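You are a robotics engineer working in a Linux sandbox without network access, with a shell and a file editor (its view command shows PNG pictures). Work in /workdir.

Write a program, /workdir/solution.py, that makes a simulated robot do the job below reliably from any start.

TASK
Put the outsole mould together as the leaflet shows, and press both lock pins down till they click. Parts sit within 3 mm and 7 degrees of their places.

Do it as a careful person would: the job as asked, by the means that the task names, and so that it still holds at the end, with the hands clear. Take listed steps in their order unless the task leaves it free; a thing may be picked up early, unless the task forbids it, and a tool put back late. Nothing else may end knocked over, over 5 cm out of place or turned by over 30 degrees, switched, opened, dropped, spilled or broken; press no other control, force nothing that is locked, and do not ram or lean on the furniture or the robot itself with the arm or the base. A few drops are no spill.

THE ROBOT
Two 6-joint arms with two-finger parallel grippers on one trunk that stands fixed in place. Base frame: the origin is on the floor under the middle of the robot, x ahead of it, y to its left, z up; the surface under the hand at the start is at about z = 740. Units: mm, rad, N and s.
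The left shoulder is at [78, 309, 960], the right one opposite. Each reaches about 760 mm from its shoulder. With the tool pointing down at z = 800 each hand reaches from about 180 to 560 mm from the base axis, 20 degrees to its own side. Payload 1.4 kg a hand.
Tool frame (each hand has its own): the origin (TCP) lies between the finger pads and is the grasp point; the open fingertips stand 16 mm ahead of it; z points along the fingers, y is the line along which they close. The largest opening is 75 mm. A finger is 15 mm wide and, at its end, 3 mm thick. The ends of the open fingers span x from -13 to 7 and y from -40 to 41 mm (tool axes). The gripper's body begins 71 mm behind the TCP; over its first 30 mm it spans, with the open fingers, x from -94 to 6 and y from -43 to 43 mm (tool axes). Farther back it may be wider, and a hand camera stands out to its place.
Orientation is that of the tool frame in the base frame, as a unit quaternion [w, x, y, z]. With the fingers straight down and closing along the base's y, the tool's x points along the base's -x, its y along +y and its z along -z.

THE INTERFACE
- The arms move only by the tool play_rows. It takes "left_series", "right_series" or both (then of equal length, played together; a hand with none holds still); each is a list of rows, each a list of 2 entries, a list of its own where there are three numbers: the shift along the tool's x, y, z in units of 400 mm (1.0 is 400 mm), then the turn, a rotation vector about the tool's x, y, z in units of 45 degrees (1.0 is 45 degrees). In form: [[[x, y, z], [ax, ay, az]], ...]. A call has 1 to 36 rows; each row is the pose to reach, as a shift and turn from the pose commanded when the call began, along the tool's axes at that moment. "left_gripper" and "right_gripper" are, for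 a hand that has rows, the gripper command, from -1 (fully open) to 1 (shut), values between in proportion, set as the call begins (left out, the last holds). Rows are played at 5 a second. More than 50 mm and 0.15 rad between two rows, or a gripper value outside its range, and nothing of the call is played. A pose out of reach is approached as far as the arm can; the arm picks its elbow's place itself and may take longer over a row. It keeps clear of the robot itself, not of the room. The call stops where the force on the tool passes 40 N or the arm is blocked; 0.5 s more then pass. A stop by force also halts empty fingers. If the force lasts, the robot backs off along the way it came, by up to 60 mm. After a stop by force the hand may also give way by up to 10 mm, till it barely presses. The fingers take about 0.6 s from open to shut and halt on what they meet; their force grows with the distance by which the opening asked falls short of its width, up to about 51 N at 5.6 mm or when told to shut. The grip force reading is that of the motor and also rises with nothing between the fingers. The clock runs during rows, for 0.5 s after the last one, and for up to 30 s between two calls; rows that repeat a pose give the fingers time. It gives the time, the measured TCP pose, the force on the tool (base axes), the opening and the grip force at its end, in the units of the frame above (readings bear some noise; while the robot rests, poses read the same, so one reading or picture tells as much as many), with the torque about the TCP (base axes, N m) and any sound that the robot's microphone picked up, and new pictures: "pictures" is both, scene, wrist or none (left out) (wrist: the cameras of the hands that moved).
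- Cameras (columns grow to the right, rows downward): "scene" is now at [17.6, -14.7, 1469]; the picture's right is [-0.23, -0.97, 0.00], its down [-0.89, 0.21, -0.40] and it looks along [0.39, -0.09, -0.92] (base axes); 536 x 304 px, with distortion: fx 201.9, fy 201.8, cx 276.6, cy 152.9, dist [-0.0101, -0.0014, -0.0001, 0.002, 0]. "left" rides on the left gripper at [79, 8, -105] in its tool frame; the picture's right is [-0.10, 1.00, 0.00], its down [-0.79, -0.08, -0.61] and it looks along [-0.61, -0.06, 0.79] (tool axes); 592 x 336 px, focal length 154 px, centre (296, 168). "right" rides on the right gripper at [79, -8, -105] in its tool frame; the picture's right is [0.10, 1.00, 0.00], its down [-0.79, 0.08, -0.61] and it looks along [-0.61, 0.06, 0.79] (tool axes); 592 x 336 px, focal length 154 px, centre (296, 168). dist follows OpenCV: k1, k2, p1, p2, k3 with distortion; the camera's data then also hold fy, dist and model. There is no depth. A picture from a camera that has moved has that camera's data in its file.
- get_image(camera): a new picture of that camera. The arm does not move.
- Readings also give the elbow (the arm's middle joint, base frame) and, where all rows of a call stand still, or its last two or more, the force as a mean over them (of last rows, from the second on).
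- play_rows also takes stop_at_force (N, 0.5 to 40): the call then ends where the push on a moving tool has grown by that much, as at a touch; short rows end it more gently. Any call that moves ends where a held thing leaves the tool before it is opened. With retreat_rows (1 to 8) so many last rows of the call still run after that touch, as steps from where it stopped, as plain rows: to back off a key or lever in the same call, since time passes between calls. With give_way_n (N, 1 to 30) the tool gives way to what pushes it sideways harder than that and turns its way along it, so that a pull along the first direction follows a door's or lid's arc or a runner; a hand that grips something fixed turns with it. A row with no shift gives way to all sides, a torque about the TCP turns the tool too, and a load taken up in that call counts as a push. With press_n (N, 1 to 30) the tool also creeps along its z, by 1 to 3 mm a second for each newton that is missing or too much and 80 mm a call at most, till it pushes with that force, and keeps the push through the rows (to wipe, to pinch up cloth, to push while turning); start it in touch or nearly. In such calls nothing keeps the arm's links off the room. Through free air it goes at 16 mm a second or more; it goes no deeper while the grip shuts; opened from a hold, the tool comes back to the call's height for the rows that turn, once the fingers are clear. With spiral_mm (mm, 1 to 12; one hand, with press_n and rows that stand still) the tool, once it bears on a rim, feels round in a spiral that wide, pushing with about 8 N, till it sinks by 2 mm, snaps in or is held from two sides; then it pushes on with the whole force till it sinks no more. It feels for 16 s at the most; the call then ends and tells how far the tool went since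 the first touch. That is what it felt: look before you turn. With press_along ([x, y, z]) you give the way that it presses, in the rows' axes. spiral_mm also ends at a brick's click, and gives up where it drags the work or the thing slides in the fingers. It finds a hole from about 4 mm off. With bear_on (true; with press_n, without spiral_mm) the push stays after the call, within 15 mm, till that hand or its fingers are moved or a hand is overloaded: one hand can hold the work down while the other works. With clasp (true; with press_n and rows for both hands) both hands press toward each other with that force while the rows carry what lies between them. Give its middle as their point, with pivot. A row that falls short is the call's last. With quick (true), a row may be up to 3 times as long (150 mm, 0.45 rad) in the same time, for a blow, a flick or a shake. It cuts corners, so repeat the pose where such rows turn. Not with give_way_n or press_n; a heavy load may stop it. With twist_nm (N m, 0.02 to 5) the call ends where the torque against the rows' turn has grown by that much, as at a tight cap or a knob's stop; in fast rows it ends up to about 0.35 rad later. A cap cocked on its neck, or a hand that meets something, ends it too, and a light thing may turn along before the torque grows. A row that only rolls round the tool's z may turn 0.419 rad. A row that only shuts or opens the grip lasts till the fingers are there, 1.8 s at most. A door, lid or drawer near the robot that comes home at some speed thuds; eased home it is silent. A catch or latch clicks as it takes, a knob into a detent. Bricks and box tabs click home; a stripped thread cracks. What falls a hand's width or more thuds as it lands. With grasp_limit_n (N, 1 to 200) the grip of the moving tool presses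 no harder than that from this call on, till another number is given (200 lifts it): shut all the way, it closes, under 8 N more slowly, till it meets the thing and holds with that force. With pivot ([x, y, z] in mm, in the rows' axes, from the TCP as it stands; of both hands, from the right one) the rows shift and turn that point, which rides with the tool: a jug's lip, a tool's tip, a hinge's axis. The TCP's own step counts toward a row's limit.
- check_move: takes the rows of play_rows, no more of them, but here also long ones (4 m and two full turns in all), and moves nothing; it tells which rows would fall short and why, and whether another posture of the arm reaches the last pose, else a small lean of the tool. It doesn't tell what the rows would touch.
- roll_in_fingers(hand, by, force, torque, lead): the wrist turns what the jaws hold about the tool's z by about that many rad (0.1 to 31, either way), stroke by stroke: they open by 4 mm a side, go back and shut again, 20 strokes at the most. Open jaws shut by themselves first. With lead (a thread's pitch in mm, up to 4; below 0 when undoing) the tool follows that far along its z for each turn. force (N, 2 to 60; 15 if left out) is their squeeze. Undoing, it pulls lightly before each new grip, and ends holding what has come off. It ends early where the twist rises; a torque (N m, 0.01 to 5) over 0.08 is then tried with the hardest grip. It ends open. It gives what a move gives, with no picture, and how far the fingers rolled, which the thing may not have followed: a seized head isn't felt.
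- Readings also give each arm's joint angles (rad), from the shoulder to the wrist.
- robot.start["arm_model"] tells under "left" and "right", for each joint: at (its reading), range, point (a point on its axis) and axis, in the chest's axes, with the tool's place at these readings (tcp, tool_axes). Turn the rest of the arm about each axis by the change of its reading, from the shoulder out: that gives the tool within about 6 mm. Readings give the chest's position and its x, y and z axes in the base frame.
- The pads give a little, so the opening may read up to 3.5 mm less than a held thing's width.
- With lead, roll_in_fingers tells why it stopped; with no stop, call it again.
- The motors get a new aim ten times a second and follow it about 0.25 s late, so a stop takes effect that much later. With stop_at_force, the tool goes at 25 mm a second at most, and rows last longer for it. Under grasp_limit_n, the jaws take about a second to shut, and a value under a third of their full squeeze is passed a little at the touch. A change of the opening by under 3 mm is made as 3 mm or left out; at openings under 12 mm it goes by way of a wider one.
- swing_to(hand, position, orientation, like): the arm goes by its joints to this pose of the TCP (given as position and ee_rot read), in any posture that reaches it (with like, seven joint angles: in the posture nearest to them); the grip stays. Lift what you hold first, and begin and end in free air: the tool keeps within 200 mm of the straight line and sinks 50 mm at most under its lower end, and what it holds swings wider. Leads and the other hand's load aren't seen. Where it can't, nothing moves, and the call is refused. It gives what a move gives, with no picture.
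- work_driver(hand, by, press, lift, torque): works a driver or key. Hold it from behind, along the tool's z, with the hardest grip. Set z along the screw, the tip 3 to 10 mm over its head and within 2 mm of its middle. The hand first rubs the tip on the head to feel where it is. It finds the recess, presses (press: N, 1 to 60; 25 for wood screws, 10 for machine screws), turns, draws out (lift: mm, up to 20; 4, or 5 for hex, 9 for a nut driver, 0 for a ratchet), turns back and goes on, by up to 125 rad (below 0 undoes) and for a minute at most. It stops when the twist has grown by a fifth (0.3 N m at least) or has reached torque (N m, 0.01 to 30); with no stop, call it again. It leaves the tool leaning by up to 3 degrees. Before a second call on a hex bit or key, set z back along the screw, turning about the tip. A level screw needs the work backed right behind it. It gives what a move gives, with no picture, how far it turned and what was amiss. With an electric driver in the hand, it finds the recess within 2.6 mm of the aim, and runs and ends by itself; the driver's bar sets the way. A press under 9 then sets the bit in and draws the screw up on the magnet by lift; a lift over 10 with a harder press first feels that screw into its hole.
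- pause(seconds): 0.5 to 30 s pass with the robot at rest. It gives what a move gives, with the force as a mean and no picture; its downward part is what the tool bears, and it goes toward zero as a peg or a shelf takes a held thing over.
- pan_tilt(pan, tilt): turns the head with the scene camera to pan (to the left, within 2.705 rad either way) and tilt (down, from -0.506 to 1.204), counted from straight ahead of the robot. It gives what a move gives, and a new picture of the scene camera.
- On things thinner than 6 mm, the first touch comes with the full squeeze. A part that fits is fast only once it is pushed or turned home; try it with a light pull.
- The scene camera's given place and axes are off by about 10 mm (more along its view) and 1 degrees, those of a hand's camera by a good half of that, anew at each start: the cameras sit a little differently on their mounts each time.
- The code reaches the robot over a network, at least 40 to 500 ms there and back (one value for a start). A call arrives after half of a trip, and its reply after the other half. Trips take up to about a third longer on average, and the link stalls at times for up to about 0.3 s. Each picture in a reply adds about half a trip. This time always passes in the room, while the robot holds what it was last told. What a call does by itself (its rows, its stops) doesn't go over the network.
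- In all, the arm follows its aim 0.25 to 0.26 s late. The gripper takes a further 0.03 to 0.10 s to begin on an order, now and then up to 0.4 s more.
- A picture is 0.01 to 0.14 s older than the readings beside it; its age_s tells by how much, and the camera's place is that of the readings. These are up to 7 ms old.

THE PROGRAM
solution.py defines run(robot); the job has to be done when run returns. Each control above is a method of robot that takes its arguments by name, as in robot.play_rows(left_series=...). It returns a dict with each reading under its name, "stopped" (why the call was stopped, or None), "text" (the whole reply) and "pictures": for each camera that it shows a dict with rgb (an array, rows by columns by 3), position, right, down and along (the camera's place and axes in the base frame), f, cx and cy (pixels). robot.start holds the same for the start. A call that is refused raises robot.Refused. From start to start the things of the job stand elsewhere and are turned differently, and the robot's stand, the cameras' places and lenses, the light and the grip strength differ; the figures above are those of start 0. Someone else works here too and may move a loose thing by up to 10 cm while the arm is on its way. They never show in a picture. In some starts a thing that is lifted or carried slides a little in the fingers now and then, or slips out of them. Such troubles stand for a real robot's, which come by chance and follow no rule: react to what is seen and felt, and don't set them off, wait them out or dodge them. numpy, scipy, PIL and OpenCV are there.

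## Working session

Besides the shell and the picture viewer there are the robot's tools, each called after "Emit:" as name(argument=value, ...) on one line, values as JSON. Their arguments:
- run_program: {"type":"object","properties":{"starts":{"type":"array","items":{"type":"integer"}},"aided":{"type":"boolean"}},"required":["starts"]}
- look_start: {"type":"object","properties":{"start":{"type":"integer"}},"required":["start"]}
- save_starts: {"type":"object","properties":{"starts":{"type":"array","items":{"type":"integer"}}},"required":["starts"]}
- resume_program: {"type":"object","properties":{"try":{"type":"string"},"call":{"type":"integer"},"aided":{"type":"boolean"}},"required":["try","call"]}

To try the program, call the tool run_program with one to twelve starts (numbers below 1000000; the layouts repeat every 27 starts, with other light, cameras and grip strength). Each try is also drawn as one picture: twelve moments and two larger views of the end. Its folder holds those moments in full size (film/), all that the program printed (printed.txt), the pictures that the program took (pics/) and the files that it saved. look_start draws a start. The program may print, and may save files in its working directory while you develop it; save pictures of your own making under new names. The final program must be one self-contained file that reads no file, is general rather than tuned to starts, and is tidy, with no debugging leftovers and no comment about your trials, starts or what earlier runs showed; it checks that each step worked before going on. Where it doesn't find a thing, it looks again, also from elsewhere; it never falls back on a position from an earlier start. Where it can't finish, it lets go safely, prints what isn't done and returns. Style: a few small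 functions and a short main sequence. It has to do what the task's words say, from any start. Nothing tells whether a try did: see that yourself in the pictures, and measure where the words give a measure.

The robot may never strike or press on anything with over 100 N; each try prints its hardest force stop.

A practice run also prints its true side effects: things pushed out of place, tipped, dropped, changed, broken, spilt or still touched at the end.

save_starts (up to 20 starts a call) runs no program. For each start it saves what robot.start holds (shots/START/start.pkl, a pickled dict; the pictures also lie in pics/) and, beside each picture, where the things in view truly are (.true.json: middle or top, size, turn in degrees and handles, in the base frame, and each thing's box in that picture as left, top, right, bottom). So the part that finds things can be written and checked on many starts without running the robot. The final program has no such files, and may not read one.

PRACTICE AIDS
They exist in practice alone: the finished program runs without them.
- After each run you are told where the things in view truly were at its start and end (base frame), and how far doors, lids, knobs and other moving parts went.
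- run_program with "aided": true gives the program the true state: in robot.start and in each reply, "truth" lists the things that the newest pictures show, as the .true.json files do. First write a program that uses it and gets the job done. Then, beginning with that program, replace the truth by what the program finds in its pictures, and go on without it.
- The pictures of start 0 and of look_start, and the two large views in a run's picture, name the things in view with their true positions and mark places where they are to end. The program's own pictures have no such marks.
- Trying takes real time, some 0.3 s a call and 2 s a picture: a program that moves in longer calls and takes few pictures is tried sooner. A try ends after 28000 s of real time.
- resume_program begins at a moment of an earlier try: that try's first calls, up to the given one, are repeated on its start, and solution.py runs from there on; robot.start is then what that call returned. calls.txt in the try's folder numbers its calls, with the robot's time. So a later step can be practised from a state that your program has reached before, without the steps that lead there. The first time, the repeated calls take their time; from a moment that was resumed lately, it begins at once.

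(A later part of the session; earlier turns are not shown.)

```bash
cd /workdir; cat src/90_main.py; cat src/60_cell.py
```

```text
# ---------------------------------------------------------------- the job

LOCKS = [seat for seat in SEATS if seat.name == 'lock pin']


def assemble(cell):
    cell.get_ready()
    for seat in SEATS:
        cell.fit(seat)
    cell.mend()
    for seat in LOCKS:
        cell.lock(seat)
    cell.mend()


def run(robot):
    cell = Fitter(robot)
    try:
        assemble(cell)
    except Trouble as trouble:
        unfitted = [seat.name for seat in SEATS if seat not in cell.fitted]
        print(f'Not finished, as {trouble}. Not in place: {", ".join(unfitted) or "nothing"}. '
              f'Lock pins not pressed home: {len(LOCKS) - len(cell.locked)}.')
        with contextlib.suppress(Trouble):
            cell.recover()
    with contextlib.suppress(Trouble):
        cell.park(cell.arm)


# ---------------------------------------------------------------- looking and finding

LOOSE = {'green': ['heel', 'arch', 'ball', 'toe'], 'pale': ['frame', 'lid'], 'brown': ['stocked rack', 'filler'],
         'yellow': ['stamp', 'bush'], 'red': ['lock pin'], 'copper': ['vent'], 'steel': ['guide pin']}
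SURVEY = [(-300, -80), (-400, -170), (-380, 100), (-200, 110), (-100, -170),
          (220, -140), (380, -50), (280, 110), (70, 68), (-70, 68)]
ON_TABLE = np.array([3, 3, 0.2, 0.003, 0.003, 0.08])
IN_RACK = np.array([2, 2, 0.5, 0.01, 0.01, 0])
ABOUT = np.array([1, 1, 1, 1.5 * DEG, 1.5 * DEG, 1 * DEG])
ON_A_PART = np.array([3, 3, 2.5, 0.12, 0.12, 0.08])


def looking(point, distance, yaw, pitch):
    """The tool's pose and the camera's place for a look at a point just beyond the fingers."""
    axes = hand_axes(yaw, pitch)
    eye = point - axes @ (-0.29, 0, 0.956) * distance
    return pose(eye - axes @ (79, 0, -105), axes), eye


class Cell(World):
    """The robot at the table: it travels, looks and finds the parts."""

    def __init__(self, robot):
        super().__init__([Arm(robot, 'right'), Arm(robot, 'left')])
        self.arm, self.watchers, self.eyes, self.leads = self.arms[0], [], [], []
        self.missing = [*LOOSE['green'], *LOOSE['pale'], *LOOSE['brown'], 'stamp', 'lock pin', 'lock pin']
        self.fallen, self.suspects = set(), set()
        self.add('next workplace', pose((-645, 0, 0)), np.zeros(6))

    def named(self, name):
        return [thing for thing in self.things if thing.name == name]

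    def standing(self, but=None):
        return [thing for thing in self.things if not thing.holder and thing is not but]

    def obstacles(self, arm):
        load = arm.other.load
        return self.standing() + ([Thing(load.name, load.where())] if load else [])

    def path_clearance(self, arm, path, width):
        tools = [arm.root() @ chain(angles + arm.bias(arm.angles))[0] for angles in path]
        needed = min(15, arm.gap(arm.angles) - 5)
        least = min(hand_clearance(tools, {width, arm.width}, self.obstacles(arm)),
                    *(tool[2, 3] - 50 for tool in tools), *(arm.gap(angles) - needed for angles in path))
        if arm.load:
            points = np.array([moved(tool @ arm.load.pose, arm.load.corners[::3]) for tool in tools])
            least = min(least, clearance(points, np.array(3), self.standing()))
        return least

    def travel(self, arm, tool, width=None):
        """Takes a hand to a pose, after the other hand has made room."""
        try:
            self.park(arm.other)
        except Trouble:
            self.park(arm)
            self.park(arm.other)
        self.arm, self.watchers = arm, []
        self.route(arm, tool, width)

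    def route(self, arm, tool, width=None):
        """Goes up, across and down to a pose, no higher than is needed to keep clear of everything."""
        start, routes = arm.tool(), []
        for height, pull in itertools.product((0, 20, 45, 75, 110, 150), (0, 0.3, 0.7)):
            level = max(start[2, 3], tool[2, 3]) + height
            above = [raised(end, level - end[2, 3]) for end in (start, tool)]
            first, last = (arm.nearest(end) for end in above)
            middle = (first + last) / 2
            middle[1:4] += pull * (arm.rest - middle)[1:4]
            across = [first, *arm.sweep(first, middle, 12), *arm.sweep(middle, last, 12)]
            room = self.path_clearance(arm, across, width or arm.width)
            path = [*arm.line(start, above[0], 20), first, *arm.sweep(first, middle), *arm.sweep(middle, last),
                    last, last, *arm.line(above[1], tool, 12)]
            if room >= 0 and not arm.meets_other(path):
                routes.append((room - level / 50, path))
                if room > 22:
                    break
        if not routes:
            raise Trouble(f'the {arm.name} hand has no free way')
        arm.follow(max(routes, key=lambda route: route[0])[1], width)

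    def park(self, arm):
        if not arm.is_parked():
            self.route(arm, arm.tool(arm.rest))

    def picture(self, arm):
        reply = arm.play([arm.aim], pictures='wrist')
        self.age(arm)
        return View(arm, reply['pictures'][arm.name])

    def look(self, arm, view=None):
        """Takes a picture and fits to it all that is known and near."""
        view = view or self.picture(arm)
        things = [thing for thing in self.things if thing.prisms[0].tone
                  and norm(thing.where()[:3, 3] - view.camera[:3, 3]) < 300 + 2 * thing.extent[0]]
        view.shares = dict.fromkeys(self.things, -1)
        if things:
            shares, kept = self.observe(view, things, least=0.62)
            if not kept:
                self.doubt((arm, 'wobble'), 3 * ARM_ERRORS['wobble'])
                shares, _ = self.observe(view, things)
            view.shares.update(zip(things, shares))
        for thing, share in view.shares.items():
            if share > 0.5:
                self.suspects.discard(thing)
            elif 0 <= share < 0.15:
                self.suspects.add(thing)
        return view

    def reconsider(self, view, thing, guesses, least):
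        """Fits a thing anew from the best of these guesses of pose and spread, if more than least of its edges show."""
        before = thing.pose, self.covariance

        def fit(guess, least=2):
            thing.pose, self.covariance = guess[0], before[1].copy()
            self.doubt(thing, guess[1], afresh=not thing.holder)
            return self.observe(view, [thing], least=least)

        (share,), kept = fit(max(guesses, key=fit), least)
        if kept:
            view.shares[thing] = share
        else:
            thing.pose, self.covariance = before

    def look_at(self, point, distance, arms=None):
        """Looks at a point from the best place near this distance, and not from where it did lately."""
        point, options = np.array(point, float), []
        for arm in arms or self.arms:
            for turn, pitch, farther in itertools.product((0, -25, 25, -55, 55), range(-30, 51, 10), (0, 40, 100, 180)):
                tool, eye = looking(point, distance + farther, arm.bearing(point) + turn * DEG, pitch * DEG)
                again = sum(max(0.8 - norm(unit(eye - point) - unit(before - point)), 0)
                            for before, aim in self.eyes[-12:] if norm(point - aim) < 30)
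                cost = farther / 50 + ((pitch + 10) / 35) ** 2 + (arm is not self.arm) + 6 * again
                options.append((cost + arm.strain(tool), arm, tool, eye))
        round_it = point + np.array([(0, 0, 0), (22, 0, -6), (-22, 0, -6), (0, 22, -6), (0, -22, -6)])
        foot = point[None] * LEVEL + 15 * UP
        others = [thing for thing in self.standing() if clearance(foot, np.zeros(1), [thing]) > 0]
        options = [(cost + hidden(round_it, eye, others) @ (6, 1, 1, 1, 1), arm, tool, eye)
                   for cost, arm, tool, eye in sorted(options, key=lambda option: option[0])[:120] if cost < np.inf]
        for _, arm, tool, eye in sorted(options, key=lambda option: option[0]):
            if hand_clearance([tool], {OPEN}, self.standing()) > 12:
                self.eyes.append((eye, point))
                self.travel(arm, tool, OPEN)
                return self.look(arm)
        raise Trouble('no hand can look there')

    def watch(self, arm):
        """Sends the other hand to look at this one's load from the side, until one of them travels."""
        watcher, point, options = arm.other, arm.load.where()[:3, 3], []
        if self.watchers:
            return
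        for distance, turn, pitch in itertools.product(range(230, 351, 30), range(-40, 41, 10), range(20, 61, 10)):
            tool = looking(point, distance, watcher.bearing(point) + turn * DEG, pitch * DEG)[0]
            cost = watcher.strain(tool) + 12 * (tool[:3, 1] @ arm.tool()[:3, 1]) ** 2 - 6 * tool[2, 2] + distance / 15
            if cost < np.inf:
                room = min(hand_clearance([tool], {0}, self.obstacles(watcher)), watcher.gap(watcher.solve(tool)) - 10)
                options.append((cost + max(32 - room, 0), tool))
        for _, tool in sorted(options, key=lambda option: option[0])[:3]:
            with contextlib.suppress(Trouble):
                self.route(watcher, tool, 0)
                self.watchers = [watcher]
                return
        self.park(watcher)

    def find_mould(self, arm):
        """Finds the fixed base and learns the arm's errors from a few views of it."""
        for aside in (0, 60, -60):
            self.travel(arm, pose((-40 * arm.side + aside, -100, 240), hand_axes((90 - 15 * arm.side) * DEG, 15 * DEG)))
            view = self.picture(arm)
            if self.find_fingers(view) > 0.5 and self.find_base(view):
                break
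        else:
            raise Trouble(f'the {arm.name} camera does not find the base')
        views = []
        for x, y, z, yaw, pitch in ((20, -100, 190, 15, 40), (100, -70, 150, -15, 20), (110, -130, 130, 55, 25),
                                    (40, -110, 120, 0, 30)):
            tool = pose((-arm.side * x, y, z), hand_axes((90 - arm.side * yaw) * DEG, pitch * DEG))
            if arm.strain(tool) < np.inf:
                self.travel(arm, tool)
                views.append(self.picture(arm))
                self.observe(views[-1], [self.base, None])
        return views

    def find_leaflet(self, views):
        behind, turns = (0, 160, 0), np.arange(-24, 25) * DEG
        score, foot = views[0].search('leaflet foot', pose(behind), behind, 160, turns, [self.base], views[1:])[0]
        if score < 0.1:
            raise Trouble('the leaflet is not to be seen')
        self.add('leaflet', foot @ pose(axes=rot_x(75 * DEG)), np.zeros(6))

    def get_ready(self):
        """Finds the mould with each hand, what stands in the way, and the parts."""
        right, left = self.arms
        views = self.find_mould(right)
        self.add('robot', right.root() @ inverse(right.shoulder), np.zeros(6))
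        self.find_leaflet(views + self.find_mould(left))
        self.survey(self.missing)

    def recognise(self, view, names, spot, radius):
        """The name and pose of the part that fits best near the spot, if any does."""
        fits = [(1.05, None, None)]
        for name in set(names):
            for rest in rests(name) if name in self.fallen or name in RACK_SEATS else rests(name)[:1]:
                turns = [0] if name in ROUND and abs(rest[2, 2]) > 0.5 else np.arange(0, 360, 5) * DEG
                matches = view.search(name, pose(spot) @ rest, spot, radius, turns, self.standing())
                for _ in range(4):
                    if matches and matches[0][0] > 0.15:
                        score, where = matches[0]
                        thing = self.add(name, where, ON_A_PART if spot[2] else ON_TABLE)
                        share = self.observe(view, [thing], least=2)[0][0]
                        fits.append((min(0.25 + score / 2, 0.65) + share, name, where))
                        self.remove(thing)
                        matches = [match for match in matches if norm(twist_between(where, match[1])[3:]) > 0.6]
        return max(fits, key=lambda fit: fit[0])[1:]

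    def forget(self, thing):
        """Counts a part as missing, to be looked for first where it was."""
        self.note(moved(thing.where(), thing.middle)[:2], [thing.name], 300 if thing.extent[0] > 100 else 160)
        self.missing.append(thing.name)
        self.remove(thing)

    def note(self, spot, names, distance):
        self.leads.append({'spot': spot, 'names': names, 'distance': distance, 'looks': 0})

    def rack_places(self, name):
        depth = 20 if name == 'guide pin' else 7
        return [self.named('rack')[0].pose @ pose((x, 0, RACK_TOP - depth)) for x in RACK_SEATS.get(name, ())]

    def stock_rack(self, view, where):
        """Expects the small parts in the rack's seats; the rack counts as found only if the bush is seen there."""
        things = [self.add('rack', where, ON_TABLE)]
        self.observe(view, things)
        things += [self.add(name, place, IN_RACK) for name in RACK_SEATS for place in self.rack_places(name)]
        if self.observe(view, self.named('bush'))[0][0] < 0.45:
            self.missing.append('stocked rack')
            for thing in things:
                self.remove(thing)

    def ground(self, view, spot):
        """The point on top of a thing, or on the table, on which a part lies that appears at this spot."""
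        for height in range(LID_TOP, 0, -1):
            point = np.c_[view.shadow(np.array([(*spot, 8)]), height + 8), height]
            if clearance(point - 0.5 * UP, np.zeros(1), self.standing()) < 0:
                return point[0]
        return np.r_[spot, 0]

    def follow_blobs(self, view, aim):
        """Recognises the missing things that are near enough in this view, and notes the rest for a closer look."""
        for tone, kinds in LOOSE.items():
            blobs = view.blobs(tone, self.standing()) if set(kinds) & set(self.missing) else []
            for area, spot in sorted(blobs, key=lambda blob: -blob[0]):
                names = [name for name in kinds if (name in self.missing or tone == 'green')
                         and 0.25 < area / cv2.contourArea(np.float32(SHAPES[name][0].outline)) < 12]
                if clearance(np.array([(*spot, 9)]), np.array(8), self.standing()) < 0:
                    names = [name for name in names if name in self.fallen]
                if not set(names) & set(self.missing):
                    continue
                large = area > 2500 and tone != 'green'
                ground = self.ground(view, spot) if set(names) & self.fallen else np.r_[spot, 0]
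                spot = ground[:2]
                near = norm(ground - view.camera[:3, 3]) < (380 if large else 230) or norm(spot - aim) < 25
                name, where = self.recognise(view, names, ground, 60 if large else 16) if near else (None, None)
                if name in self.missing:
                    self.missing.remove(name)
                    if name == 'stocked rack':
                        self.stock_rack(view, where)
                    else:
                        self.observe(view, [self.add(name, where, ON_A_PART if ground[2] else ON_TABLE)])
                if (not name or name in self.missing) and all(norm(spot - lead['spot']) > 25 for lead in self.leads):
                    self.note(spot, names, 300 if large else 160)

    def is_promising(self, lead, wanted):
        """Tells whether a lead may be a wanted part; small parts wait until the rack has been found."""
        unexplained = all(norm(lead['spot'] - moved(thing.pose, thing.middle)[:2]) > 20 for thing in self.standing())
        is_due = lead['distance'] > 200 or self.named('rack')
        return unexplained and is_due and set(lead['names']) & set(self.missing) & set(wanted)

    def survey(self, wanted):
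        """Looks over the table until none of the wanted parts is missing."""
        spots = list(SURVEY)
        for _ in range(50):
            if not set(wanted) & set(self.missing):
                break
            leads = [lead for lead in self.leads
                     if lead['looks'] < (2 if spots else 3) and self.is_promising(lead, wanted)]
            if leads:
                lead = min(leads, key=lambda lead: 1000 * lead['looks'] + norm(lead['spot'] - self.arm.tool()[:2, 3]))
                lead['looks'] += 1
                spot, distance = lead['spot'], lead['distance']
            elif spots:
                spot, distance = np.array(spots.pop(0)), 280
            else:
                break
            with contextlib.suppress(Trouble):
                self.follow_blobs(self.look_at((*spot, 12), distance), spot)
        self.leads = []

    def peek(self, name):
        """Looks for a round part that stands so close behind the base that only its shaded far rim shows."""
        prism, wall = SHAPES[name][0], self.base.extent[1]
        radius, spots, self.eyes = prism.outline[0, 0], [], []
        for x in (100, 50, 0, -50, -100):
            view = self.look_at((x, wall + 10, prism.top - 6), 170)
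            rim = np.argwhere(view.plan_view('brown', (0, 0), 150, prism.top, 1, self.standing()) > 0)[:, ::-1] - 150
            rim = rim[(rim[:, 1] > wall) & (rim[:, 1] < wall + 3 * radius)]
            if len(rim) > 8:
                rim = rim[rim[:, 1] > rim[:, 1].max() - 2.5]
                spots.append((rim[:, 0].mean(), max(rim[:, 1].max() + 1.5 - radius, wall + radius), 0))
        if spots:
            self.missing.remove(name)
            self.add(name, pose(np.median(spots, 0)), ON_TABLE / 2)
```

```bash
cd /workdir; cat src/70_plan.py; ls -la runs/090_start2[0-6] | grep -v jpg; ls -la --time-style=full-iso runs/090_start*/out.txt; ls runs | tail -30
```

```text
# ---------------------------------------------------------------- choosing a grip

FINGER_CORNERS = np.array([(7, 0, 16), (-8, 0, 16), (-12.8, 0, 13), (-42.6, 0, -34)])
HANDLES = {'heel': (0, 1), 'lid': (1,), 'lock pin': (0, 1)}
PAD = np.array([0, 0, 12])
ROD_PADS = ((1, 0, 13), (-4, 0, 12), (-4, 0, 13.5), (-1, 0, 9.5), (-7, 0, 13.5), (4, 0, 13.5))
Grips = collections.namedtuple('Grips', 'tools widths costs')
Hold = collections.namedtuple('Hold', 'cost arm grip width opening start goal seat')


def closing_lines(prism, askew):
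    """Middle, heading, width and cost of the lines along which the fingers meet two opposite faces."""
    loops = [prism.outline] + [hole for hole in prism.holes if np.ptp(hole) > 30]
    starts, ends = np.vstack(loops), np.vstack([np.roll(loop, -1, 0) for loop in loops])
    moments = cv2.moments(np.float32(prism.outline))
    centre = np.array([moments['m10'], moments['m01']]) / moments['m00']
    for yaw, offset in itertools.product(np.arange(0, 180, 5) * DEG, (0, -4, 4, -10, 10, -18, 18, -26, 26)):
        ahead, across = rot_z(yaw)[:2, :2].T
        before, after = (starts - centre) @ ahead - offset, (ends - centre) @ ahead - offset
        k = (before > 0) != (after > 0)
        points = starts[k] + (ends - starts)[k] * (before[k] / (before - after)[k])[:, None]
        slants = np.arctan((ends - starts)[k] @ across / (after - before)[k]) / DEG
        order = np.argsort(points @ across)
        for first, second in {(0, 1), (len(order) - 2, len(order) - 1), (0, len(order) - 1)} if k.any() else ():
            pair = order[[first, second]]
            middle, width = points[pair].mean(0), norm(np.diff(points[pair], axis=0))
            if np.abs(slants[pair]).max() < 16 and abs(slants[pair].mean()) < askew and width < 64:
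                yield middle, yaw, width, np.square(slants[pair] / 10).sum() + norm(middle - centre) / 15


@functools.lru_cache(maxsize=None)
def grips(name):
    """All the ways to hold a part, as poses of the tool in its frame."""
    found = []
    for prism in [SHAPES[name][k] for k in HANDLES.get(name, (0,))]:
        lines = closing_lines(prism, 16 if name in PLATE_X else 3)
        lines = [((0, 0), 0, 2 * prism.outline[0, 0], 0)] if name in ROUND else lines
        overlaps = [overlap for overlap in (6.5, 8.3, 10.5, 14, 18) if overlap < prism.top - prism.bottom - 1.5][-3:]
        for (middle, yaw, width, cost), pitch in itertools.product(lines, np.arange(-45, 56, 5) * DEG):
            for turn, overlap in itertools.product((0,) if name in ROUND else (0, math.pi), overlaps):
                axes = hand_axes(yaw + turn, pitch)
                lowest = (FINGER_CORNERS @ axes[2]).min()
                place = np.r_[middle - (axes @ (-1, 0, 16 - overlap / 2))[:2], prism.top - overlap - lowest]
                found.append((pose(place, axes), width, cost + 15 / overlap))
        if name in ROUND:
            heights = [*np.arange(max((prism.bottom + prism.top) / 2, prism.top - 12), prism.bottom + 5, -12)]
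            heights += [prism.top - 3] * (name == 'vent')
            for pitch, pad in itertools.product(np.arange(40, 141, 5) * DEG, ROD_PADS):
                for axes, height in itertools.product((hand_axes(0, pitch), hand_axes(0, -pitch)), heights):
                    cost = 2 + pad[2] / 5 + (SHAPES[name][0].top - height) / 30
                    found.append((pose(UP * height - axes @ pad, axes), lines[0][2], cost))
        if name == 'stamp':
            for pitch, touching in itertools.product(np.arange(15, 41, 2.5) * DEG, (4, 5, 6.5, 8)):
                axes, pad = hand_axes(0, pitch), (7 - touching * math.sin(pitch), 0, 7)
                found.append((pose(UP * prism.top - axes @ pad, axes), lines[0][2], 100 / touching))
    return Grips(*(np.array(column) for column in zip(*found)))


class Site:
    """What it costs each arm to hold a thing at one place, for each grip and each stance that it allows.

    A round part allows any turn about its axis. A lying rod may also be taken askew, as the pads swivel
    it into line. Collisions are looked for only when a stance is about to be chosen.
    """

    def __init__(self, cell, thing, where, seat=None):
        self.arms, self.grips, self.seat = cell.arms, grips(thing.name), seat
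        self.obstacles, self.checked = cell.standing(but=thing) + [Thing(thing.name, where)], set()
        self.slack = 2.2 if thing.name in ('stamp', 'vent') else 0
        lying = abs(where[2, 2]) < 0.3
        spins = np.arange(0, 360, 15) * DEG if thing.name in ROUND else [0]
        swivels = np.array([0, -20, 20, -40, 40] if lying and where is thing.pose else [0]) * DEG
        self.stances = [(where @ pose(axes=rot_z(spin)), swivel) for swivel in swivels for spin in spins]
        tools = np.stack([swivelled(spun @ self.grips.tools, swivel) for spun, swivel in self.stances], 1)
        swivel, width = np.abs(np.repeat(swivels, len(spins))), self.grips.widths[:, None]
        pitch, tilt = np.arctan2(-tools[..., 2, 0], -tools[..., 2, 2]) / DEG, np.abs(tools[..., 2, 1])
        usable = (tilt < (0.55 if lying else 0.15)) & (np.abs(pitch - 5) < 62) & ((swivel == 0) | (width < 12))
        if seat and seat.name == 'lock pin':
            usable &= pitch > 0
        awkward = (pitch / 30) ** 2 + (tilt / 0.2) ** 2 + 3 * (swivel > 0) + (swivel / 0.35) ** 2
        self.costs = np.full((len(self.arms), *usable.shape), np.inf, np.float32)
        for costs, arm in zip(self.costs, self.arms):
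            above = raised(tools[usable], 10 + (seat.entry if seat else 15))
            costs[usable] = np.maximum(arm.strain(tools[usable]), arm.strain(above)) + awkward[usable]
        self.least = self.costs.min(2)

    def stance(self, arm, grip):
        """The tool's pose in the best stance, and the opening that this takes."""
        spun, swivel = self.stances[self.costs[arm, grip].argmin()]
        spare = 18 * abs(math.tan(swivel)) + (6 if self.seat and self.seat.on != 'lid' else 12)
        return swivelled(spun @ self.grips.tools[grip], swivel), self.grips.widths[grip] / math.cos(swivel) + spare

    def is_free(self, arm, grip):
        """Tells whether the best stance keeps its cost; the fingers may brush something only for the smallest parts."""
        best = self.costs[arm, grip].argmin()
        if (grip, best) in self.checked:
            return True
        self.checked.add((grip, best))
        tool, opening = self.stance(arm, grip)
        room = hand_clearance([raised(tool, height) for height in (0, 10, 20, 35)], {opening}, self.obstacles)
        if room > -self.slack:
            room = min(room, hand_clearance([tool], {self.grips.widths[grip] - 1}, self.obstacles[:-1]))
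        if room < 0:
            self.costs[:, grip, best] += 12 if room > -self.slack else np.inf
            self.least[:, grip] = self.costs[:, grip].min(1)
        return room >= 0

    def cheapest(self, onward):
        """The free arm and grip that cost least here and onward, and that cost."""
        while True:
            costs = self.least + onward
            arm, grip = np.unravel_index(costs.argmin(), costs.shape)
            if costs[arm, grip] == np.inf or self.is_free(arm, grip):
                return arm, grip, costs[arm, grip]


def swivelled(tools, angle):
    """The tool poses turned about the upright line through their pads."""
    pads, turned = tools[..., :3, 3] + tools[..., :3, :3] @ PAD, pose(axes=rot_z(angle)) @ tools
    turned[..., :3, 3] += pads - pads @ rot_z(angle).T
    return turned


def first_hold(start, stopovers, goal):
    """The first hold on the cheapest way from start to goal by two stopovers at most, or None."""
    sites = [goal, *stopovers]
    while True:
        holding = np.array([site.least for site in sites])
        left, onward = np.float32([0] + [np.inf] * len(stopovers)), []
        for _ in range(3 if stopovers else 1):
            onward.append(holding + np.float32(start.grips.costs) + left[:, None, None])
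            left = np.minimum(left, (holding + onward[-1].min(0)).min((1, 2)) + 1)
        here, holds = start, []
        for costs in reversed(onward):
            arm, grip, cost = here.cheapest(costs.min(0))
            there = sites[costs[:, arm, grip].argmin()]
            if cost == np.inf and here is start:
                return None
            if cost == np.inf or not there.is_free(arm, grip):
                break
            (first, opening), (last, _) = here.stance(arm, grip), there.stance(arm, grip)
            tool = start.grips.tools[grip]
            holds.append(Hold(cost, start.arms[arm], tool, start.grips.widths[grip], opening,
                              first @ inverse(tool), last @ inverse(tool), there.seat))
            here = there
            if here is goal:
                return holds[0]


def side_room(points, things):
    """How far the points keep from the things when seen from above, up to 25 mm."""
    flat = points * LEVEL + 8 * UP
    return min(25, *(prism.distance(moved(inverse(thing.pose), flat)).min()
                     for thing in things for prism in thing.prisms))


def free_spots(cell, thing, rest):
    """Poses in which the thing could be put down on the table, resting thus and with room round it."""
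    for x, y, turn in itertools.product(range(-280, 281, 70), (-205, -160, -110, -40), np.arange(0, 360, 30) * DEG):
        where = pose((x, y, 0), rot_z(turn)) @ rest
        corners = moved(where, thing.corners)
        if turn and thing.name in ROUND and rest[2, 2] > 0.5 or corners[:, 1].min() < TABLE_FRONT + 5:
            continue
        if side_room(corners, cell.standing(thing)) > 19:
            yield where


def shifts(cell, thing):
    """The shifts that take a part past its neighbours; first those after which it is easiest to pick up."""
    def room(shift):
        return side_room(moved(thing.pose, thing.corners) + shift, cell.standing(thing))

    def cost(shift):
        where = pose(shift) @ thing.pose
        reach = min(norm((moved(where, thing.middle) - arm.root()[:3, 3])[:2]) for arm in cell.arms)
        return min(Site(cell, thing, where).cheapest(0)[2], 30) + max(reach - 560, 0) / 3 - room(shift)

    ways = [rot_z(turn) @ (60, 0, 0) for turn in np.arange(0, 360, 20) * DEG]
    return sorted((shift for shift in ways if thing.pose[1, 3] + shift[1] > TABLE_FRONT + 30
                   and min(room(shift * share) for share in (0.3, 0.6, 1)) > 0), key=cost)


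def best_stroke(cell, thing):
    """The arm, the shift, and the first and last pose of the tool for dragging a part.

    A rod would roll from under the fingertips, so they reach over it, at its thinnest part if they can.
    """
    rod = thing.name in ROUND and thing.pose[2, 2] < 0.5
    for shift in shifts(cell, thing):
        options = []
        for rank, prism in enumerate(thing.prisms[::-1] if rod else thing.prisms):
            corners = moved(thing.pose, corner_points([prism]))
            tip = corners[corners[:, 2] > corners[:, 2].max() - 0.5].mean(0) - 10 * rod * unit(shift)
            postures = itertools.product(cell.arms, range(-20, 21, 10), range(0, 66, 5), (0, 12), (-90, 90))
            for arm, turn, pitch, rise, roll in postures:
                axes = [hand_axes(arm.bearing(tip) + turn * DEG, lean * DEG) @ rot_z(roll * DEG)
                        for lean in (pitch, pitch - rise / 2, pitch - rise)]
                tools = np.array([pose(tip + shift * k / 2 - axes[k] @ (0, 0, 16), axes[k]) for k in range(3)])
                strain = arm.strain(np.array([raised(tools[0], 25), *tools])).max()
                options.append((strain + pitch / 10 + rise / 10 + 5 * rank, arm, tools))
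        for cost, arm, tools in sorted(options, key=lambda option: option[0]):
            if (cost < np.inf and hand_clearance(raised(tools, -3), {0}, cell.standing(thing)) > 0
                    and hand_clearance([raised(tools[0], 4)], {0}, [thing]) > 0):
                return arm, shift, tools[0], tools[2]
    raise Trouble(f'no hand can reach the {thing.name}')
runs/090_start20:
total 39780
drwxr-xr-x   4 agent agent  12288 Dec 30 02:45 .
drwxr-xr-x 150 agent agent   4096 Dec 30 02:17 ..
drwxr-xr-x   2 agent agent  36864 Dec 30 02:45 .link
-rw-r--r--   1 agent agent  60080 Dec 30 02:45 out.txt
drwxr-xr-x   2 agent agent  20480 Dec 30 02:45 pics
-rw-r--r--   1 agent agent      0 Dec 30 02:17 printed.txt
-rw-r--r--   1 agent agent 119058 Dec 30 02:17 solution.py

runs/090_start21:
total 37236
drwxr-xr-x   4 agent agent  12288 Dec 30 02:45 .
drwxr-xr-x 150 agent agent   4096 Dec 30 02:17 ..
drwxr-xr-x   2 agent agent  36864 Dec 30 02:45 .link
-rw-r--r--   1 agent agent  59755 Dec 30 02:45 out.txt
drwxr-xr-x   2 agent agent  20480 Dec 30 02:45 pics
-rw-r--r--   1 agent agent      0 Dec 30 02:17 printed.txt
-rw-r--r--   1 agent agent 119058 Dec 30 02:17 solution.py

runs/090_start22:
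total 243104
drwxr-xr-x   4 agent agent     12288 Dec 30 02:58 .
drwxr-xr-x 150 agent agent      4096 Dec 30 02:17 ..
-rw-r--r--   1 agent agent     18898 Jan  1  1970 calls.txt
-rw-r--r--   1 agent agent   8161818 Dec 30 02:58 check.pkl
drwxr-xr-x   2 agent agent      4096 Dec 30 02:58 film
-rw-r--r--   1 agent agent   1372693 Jan  1  1970 film.png
-rw-r--r--   1 agent agent    214560 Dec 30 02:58 kin.pkl
-rw-r--r--   1 agent agent 158263507 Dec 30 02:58 log.pkl
-rw-r--r--   1 agent agent     64779 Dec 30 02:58 out.txt
drwxr-xr-x   2 agent agent     20480 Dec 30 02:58 pics
-rw-r--r--   1 agent agent         0 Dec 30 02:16 printed.txt
-rw-r--r--   1 agent agent  42241682 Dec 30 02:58 snap.pkl
-rw-r--r--   1 agent agent    119058 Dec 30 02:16 solution.py

runs/090_start23:
total 180072
drwxr-xr-x   4 agent agent     12288 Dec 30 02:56 .
drwxr-xr-x 150 agent agent      4096 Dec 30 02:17 ..
drwxr-xr-x   2 agent agent     36864 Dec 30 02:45 .link
-rw-r--r--   1 agent agent 143761119 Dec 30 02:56 log.pkl
-rw-r--r--   1 agent agent     61192 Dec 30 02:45 out.txt
drwxr-xr-x   2 agent agent     20480 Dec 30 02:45 pics
-rw-r--r--   1 agent agent         0 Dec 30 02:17 printed.txt
-rw-r--r--   1 agent agent   5570560 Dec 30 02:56 snap.pkl
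-rw-r--r--   1 agent agent    119058 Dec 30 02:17 solution.py

runs/090_start24:
total 273904
drwxr-xr-x   4 agent agent     12288 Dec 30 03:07 .
drwxr-xr-x 150 agent agent      4096 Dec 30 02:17 ..
-rw-r--r--   1 agent agent     21968 Jan  1  1970 calls.txt
-rw-r--r--   1 agent agent   8502047 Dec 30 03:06 check.pkl
drwxr-xr-x   2 agent agent      4096 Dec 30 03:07 film
-rw-r--r--   1 agent agent   1426489 Jan  1  1970 film.png
-rw-r--r--   1 agent agent    252864 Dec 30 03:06 kin.pkl
-rw-r--r--   1 agent agent 177057992 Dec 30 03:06 log.pkl
-rw-r--r--   1 agent agent     76269 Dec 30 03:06 out.txt
drwxr-xr-x   2 agent agent     20480 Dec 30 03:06 pics
-rw-r--r--   1 agent agent         0 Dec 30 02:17 printed.txt
-rw-r--r--   1 agent agent  47265456 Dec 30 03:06 snap.pkl
-rw-r--r--   1 agent agent    119058 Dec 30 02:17 solution.py

runs/090_start25:
total 36552
drwxr-xr-x   4 agent agent  12288 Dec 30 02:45 .
drwxr-xr-x 150 agent agent   4096 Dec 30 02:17 ..
drwxr-xr-x   2 agent agent  36864 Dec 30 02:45 .link
-rw-r--r--   1 agent agent  60066 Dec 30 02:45 out.txt
drwxr-xr-x   2 agent agent  20480 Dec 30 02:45 pics
-rw-r--r--   1 agent agent      0 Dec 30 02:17 printed.txt
-rw-r--r--   1 agent agent 119058 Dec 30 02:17 solution.py

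runs/090_start26:
total 34456
drwxr-xr-x   4 agent agent  12288 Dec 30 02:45 .
drwxr-xr-x 150 agent agent   4096 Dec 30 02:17 ..
drwxr-xr-x   2 agent agent  36864 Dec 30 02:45 .link
-rw-r--r--   1 agent agent  58449 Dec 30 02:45 out.txt
drwxr-xr-x   2 agent agent  20480 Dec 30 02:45 pics
-rw-r--r--   1 agent agent      0 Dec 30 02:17 printed.txt
-rw-r--r--   1 agent agent 119058 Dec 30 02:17 solution.py
-rw-r--r-- 1 agent agent 60080 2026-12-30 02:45:54.267632113 +0000 runs/090_start20/out.txt
-rw-r--r-- 1 agent agent 59755 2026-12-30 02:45:56.303632199 +0000 runs/090_start21/out.txt
-rw-r--r-- 1 agent agent 64779 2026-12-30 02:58:34.319664171 +0000 runs/090_start22/out.txt
-rw-r--r-- 1 agent agent 61192 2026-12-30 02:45:53.243632070 +0000 runs/090_start23/out.txt
-rw-r--r-- 1 agent agent 76269 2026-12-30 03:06:48.335685008 +0000 runs/090_start24/out.txt
-rw-r--r-- 1 agent agent 60066 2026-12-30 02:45:53.407632077 +0000 runs/090_start25/out.txt
-rw-r--r-- 1 agent agent 58449 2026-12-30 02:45:47.843631842 +0000 runs/090_start26/out.txt
-rw-r--r-- 1 agent agent 81680 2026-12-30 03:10:13.907693679 +0000 runs/090_start31/out.txt
-rw-r--r-- 1 agent agent 73577 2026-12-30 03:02:07.715673172 +0000 runs/090_start33/out.txt
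-rw-r--r-- 1 agent agent 89591 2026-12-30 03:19:41.811717632 +0000 runs/090_start57/out.txt
083_start30
083_start32
083_start34
083_start36
083_start39
083_start40
083_start41
084_start30
084_start39
084_start56
084_start58
084_start60
084_start62
084_start65
084_start69
085_start30
086_start30
087_start30
088_start30
089_start30
090_start20
090_start21
090_start22
090_start23
090_start24
090_start25
090_start26
090_start31
090_start33
090_start57
```

```bash
cd /workdir; grep -n "" runs/090_start31/out.txt | awk -F: '$1>0' | grep -n "=====\|Trouble\|plan\|seated\|recognise\|mend" | sed -n '/14 lock pin/,$p' | cut -c1-260 | head -90
```

```text
605:605:[778] ===== 14 lock pin t 1584.5
607:607:[781]  recognise [-356. -14. 0.] lock pin@-22:0.61 lock pin@88:0.34 lock pin@78:0.27 -> None
609:609:[783]  recognise [-359. -18. 0.] lock pin@-35:0.75 lock pin@152:0.49 lock pin@-39:0.31 -> lock pin [-378. -67.1 10.1] yaw 65.0 up [24.2 51.9] 
610:610:[783] == plan lock pin [-380. -66.1 10.1] yaw -10.6 up [25.6 51.3] | l c15.8 w7 p20/20 y63/30 o19 tilt-0.00 -> None [25. -231. 10.] 20.9s
626:626:[808]  recognise [67. -201. 0.] lock pin@-67:0.68 lock pin@-139:0.53 lock pin@21:0.26 -> lock pin [21.5 -227.9 10.1] yaw 30.0 up [49.6 28.6] 
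627:627:[808] == plan lock pin [22.2 -230.1 10.1] yaw -143.5 up [48.4 30.6] | r c8.2 w20 p-35/56 y32/121 o32 tilt-0.00 -> lock pin [-118. 1. 43.] 0.1s
696:696:[935] == seated True lock pin [-117. 0.2 43.8] yaw 0.2 up [2.6 -2.8] 
697:697:[935] ===== done lock pin [-117. 0.2 43.8] yaw 0.2 up [2.6 -2.8] 
698:698:[935] ===== mend
700:700:[937] == seated True bush [-35.2 0.1 50.8] yaw 2.9 up [0.8 1. ] 
704:704:[944] == seated False vent [57.8 0.2 50.7] yaw 0.0 up [0.1 -0.6] 
705:705:[944] ===== 11 vent t 1943.9
711:711:[957]  recognise [-57. -50. 28.] vent@26:0.81 vent@1:0.72 vent@-179:0.50 -> vent [-52.3 -36.6 34.6] yaw -105.0 up [-14.8 -55.3] 
712:712:[957] == plan vent [-54.6 -36.8 33. ] yaw -108.4 up [-10.5 -55.1] | r c22.2 w13 p33/-46 y78/-136 o25 tilt0.03 -> vent [59. 1. 51.] 1.0s
743:743:[1002] == seated True vent [57.8 0.5 52.2] yaw -134.4 up [-0.4 -1.2] 
744:744:[1002] ===== done vent [58.8 0.8 50.7] yaw 0.0 up [-0. -1.1] 
748:748:[1009] == seated False vent [-65.8 5.7 50.6] yaw -0.2 up [-0. -0.8] 
749:749:[1009] ===== 12 vent t 2144.4
762:762:[1036]  recognise [53. 54. 28.] vent@-99:0.66 vent@-15:0.65 vent@-118:0.64 -> vent [38.5 55.2 34.6] yaw 0.0 up [57.3 0. ] 
763:763:[1036] == no plan vent [38.5 53.5 34. ] yaw -1.7 up [56.1 3.2] 
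768:768:[1039] == no plan vent [38.5 53.5 34. ] yaw -1.7 up [56.1 3.2] 
773:773:[1042] == no plan vent [38.5 53.5 34. ] yaw -1.7 up [56.1 3.2] 
778:778:[1045] == no plan vent [38.5 53.5 34. ] yaw -1.7 up [56.1 3.2] 
783:783:[1048] == no plan vent [38.5 53.5 34. ] yaw -1.7 up [56.1 3.2] 
788:788:[1051] == no plan vent [38.5 53.5 34. ] yaw -1.7 up [56.1 3.2] 
793:793:[1054] == no plan vent [38.5 53.5 34. ] yaw -1.7 up [56.1 3.2] 
798:798:[1057] == no plan vent [38.5 53.5 34. ] yaw -1.7 up [56.1 3.2] 
803:803:[1060] == no plan vent [38.5 53.5 34. ] yaw -1.7 up [56.1 3.2] 
808:808:[1063] == no plan vent [38.5 53.5 34. ] yaw -1.7 up [56.1 3.2] 
```

```bash
cd /workdir; cat launch.py; cat src/20_shapes.py | head -120
```

```text
import sys,pickle,numpy as np,re,glob,os
def th(o):
    t=o.get('truth') or []
    return t['things'] if isinstance(t,dict) else t
for d in sorted(glob.glob('runs/*/log.pkl')):
    run=d.split('/')[1]
    if int(run[:3])<int(sys.argv[1]): continue
    if not os.path.exists(f'runs/{run}/check.pkl'): continue
    C=pickle.load(open(f'runs/{run}/check.pkl','rb'))
    Bs=[v[1].get('base') for v in C.values() if v[1].get('base') is not None]
    if not Bs: continue
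    B=Bs[-1]
    st,LOG=pickle.load(open(d,'rb'))
    state={}; pins={}; lastlid=None; out=[]; hist=[]
    for i,(n,kw,o) in enumerate(LOG,1):
        T=[(t['name'],np.array([-(t['centre']-B)[1],(t['centre']-B)[0],(t['centre']-B)[2]]),t.get('tilt',0),t.get('yaw',0)) for t in th(o) if 'centre' in t]
        lid=[p for nm,p,tl,y in T if nm=='mould lid']
        if not lid or abs(lid[0][2]-65)>2: continue
        lp=[(np.round(p-(0,0,30)),tl) for nm,p,tl,y in T if nm=='lock pin' and abs(abs(p[0])-120)<8 and abs(p[1])<10]
        for hole in (58,-66.8,-36.5):
            v=[(p,tl) for nm,p,tl,y in T if nm==('air vent' if hole!=-36.5 else 'pouring bush') and np.linalg.norm(p[:2]-(hole,0))<(45) and p[2]<110]
            v=sorted(v,key=lambda x:np.linalg.norm(x[0][:2]-(hole,0)))
            seated=bool(v) and np.linalg.norm(v[0][0][:2]-(hole,0))<4 and v[0][0][2]<(61.5 if hole!=-36.5 else 64.5) and v[0][1]<8
            if seated: state[hole]=state.get(hole,0)+1
            else:
                if state.get(hole,0)>8 and (v or 'pictures' not in kw): 
                    out.append(f'  LAUNCH {hole} @{i} {n} -> {v and (np.round(v[0][0]),v[0][1])} pins {hist[-1][1]} -> {lp} lid {np.round(hist[-1][0])}->{np.round(lid[0])}')
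                    state[hole]=0
        for p,tl in lp:
            k=np.sign(p[0])
            if p[2]<43 and k not in pins and any(state.get(h,0)>8 for h in (58,-66.8)): pins[k]=i; out.append(f'  pin {k} taken @{i} seen {[h for h in state if state[h]>8]}')
        hist.append((lid[0],lp))
    if out: print(run); print('\n'.join(out))
    del st,LOG


# ---------------------------------------------------------------- shapes

def circle(radius, x=0.0, y=0.0):
    angles = np.linspace(0, 2 * math.pi, int(12 + 1.5 * radius), endpoint=False)
    radius /= math.cos(angles[1] / 2)
    return np.c_[x + radius * np.cos(angles), y + radius * np.sin(angles)]


def rectangle(length, width, x=0.0, y=0.0):
    return np.array([[-1, -1], [1, -1], [1, 1], [-1, 1]]) * (length / 2, width / 2) + (x, y)


def subdivided(outline, step):
    ends = np.roll(outline, -1, 0)
    return np.vstack([np.linspace(a, b, int(norm(b - a) / step) + 1, endpoint=False)
                      for a, b in zip(outline, ends)])


class Prism:
    """An upright slab: a counter-clockwise outline with holes, between two heights.

    tone names its colour, and shows tells whether its whole silhouette or only its top stands out.
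    """

    def __init__(self, outline, bottom, top, tone, holes=(), shows='silhouette'):
        self.outline = subdivided(outline, 5)
        self.holes = [subdivided(hole[::-1], 5) for hole in holes]
        self.bottom, self.top, self.tone, self.shows = bottom, top, tone, shows
        self.corner = outline.min(0) - 4
        solid = np.zeros(np.ceil((outline.max(0) + 4 - self.corner) * 4).astype(int)[::-1], np.uint8)
        loops = [np.round((loop - self.corner) * 64).astype(np.int32) for loop in [outline, *holes]]
        cv2.fillPoly(solid, loops, 1, shift=4)
        self.volume = solid.sum() / 16 * (top - bottom)
        self.field = (cv2.distanceTransform(1 - solid, cv2.DIST_L2, 5)
                      - cv2.distanceTransform(solid, cv2.DIST_L2, 5)) / 4

    def distance(self, points):
        """How far the points lie outside the slab; below zero inside it."""
        cells = (points[..., :2] - self.corner) * 4
        inside = np.clip(cells, 0, np.array(self.field.shape[::-1]) - 1)
        column, row = np.moveaxis(np.round(inside).astype(int), -1, 0)
        beside = self.field[row, column] + norm(cells - inside, axis=-1) / 4
        over = np.maximum(points[..., 2] - self.top, self.bottom - points[..., 2])
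        return np.where(np.minimum(beside, over) > 0, np.hypot(beside, over), np.maximum(beside, over))

    def hides(self, points, eye):
        """Which of the points this slab hides from the eye."""
        rays = eye - points
        low = np.r_[self.outline.min(0), self.bottom]
        high = np.r_[self.outline.max(0), self.top]
        crossings = (np.array([low, high])[:, None] - points) / np.where(np.abs(rays) < 1e-6, 1e-6, rays)
        enter, leave = np.maximum(crossings.min(0).max(1), 0), np.minimum(crossings.max(0).min(1), 1)
        hidden = enter < leave
        steps = np.linspace(enter[hidden], leave[hidden], 14)[1:-1, :, None]
        hidden[hidden] = (self.distance(points[hidden] + steps * rays[hidden]) < -0.7).any(0)
        return hidden

    def edges(self, eye):
        """Points on the edges that the eye may see, with each edge's direction and outer side."""
        found = []
        for loop in [self.outline] + self.holes * int(eye[2] > self.top):
            ends = np.roll(loop, -1, 0)
            middles, along = (loop + ends) / 2, np.c_[unit(ends - loop), np.zeros(len(loop))]
            outward = np.cross(along, UP)
            facing = ((eye[:2] - middles) * outward[:, :2]).sum(1) > 0
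            top = np.hstack([middles, np.full((len(loop), 1), self.top), along, outward])
            if loop is not self.outline:
                found.append(np.c_[top, np.ones(len(top))])
                continue
            if self.shows == 'top':
                rim = top[np.full(len(top), eye[2] > self.top)]
            else:
                top[:, 8] = 1
                bottom = np.hstack([middles, np.full((len(loop), 1), self.bottom), along, outward - UP])
                corners = np.flatnonzero(facing != np.roll(facing, 1))
                sides = [[*loop[k], z, *UP, *(outward[k] + outward[k - 1])] for k in corners
                         for z in np.arange(self.bottom + 1.5, self.top - 1, max((self.top - self.bottom) / 8, 3))]
                rim = np.vstack([top[facing != (eye[2] > self.top)], bottom[facing != (eye[2] < self.bottom)],
                                 np.reshape(sides, (-1, 9))])
            found.append(np.c_[rim, np.zeros(len(rim))])
        return np.vstack(found)


def corner_points(prisms):
    return np.vstack([np.c_[prism.outline, np.full(len(prism.outline), z)]
                      for prism in prisms for z in (prism.bottom, prism.top)])


SOLE = np.array([
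    (-75.8, 0), (-74.5, -7.5), (-70, -14.7), (-61.7, -20), (-50, -22.2), (-35, -21.8), (-20, -21.2),
    (-5, -22.3), (10, -25.8), (25, -29.7), (38, -30.8), (50, -30), (60, -27), (70, -19), (74.7, -10.8),
    (75.8, -3.3), (74.7, 4), (70, 13), (60, 22), (50, 27), (40, 29.5), (30, 30.3), (18.3, 29.7),
    (5, 27.3), (-10, 24.3), (-25, 23), (-35, 22.4), (-45, 22.6), (-55, 21.8), (-63.3, 18.8), (-70, 14.2),
    (-74.2, 7.5)]) * 0.993


def sole(grown):
    """The pocket's outline, grown by a margin."""
    loop = np.vstack([SOLE, SOLE[0]])
    lengths = np.r_[0, np.cumsum(norm(np.diff(loop, axis=0), axis=1))]
    curve = CubicSpline(lengths, loop, bc_type='periodic')
    steps = np.linspace(0, lengths[-1], 110, endpoint=False)
    return curve(steps) + grown * unit(curve(steps, 1))[:, ::-1] * (1, -1)


def cut(outline, start, end):
    """The part of an outline between two values of x."""
    for limit, side in ((start, 1), (end, -1)):
        kept = []
        for a, b in zip(outline, np.roll(outline, -1, 0)):
            if side * (a[0] - limit) >= 0:
                kept.append(a)
            if (a[0] - limit) * (b[0] - limit) < 0:
                kept.append(a + (b - a) * (limit - a[0]) / (b[0] - a[0]))
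        outline = np.array(kept)
    return outline
```

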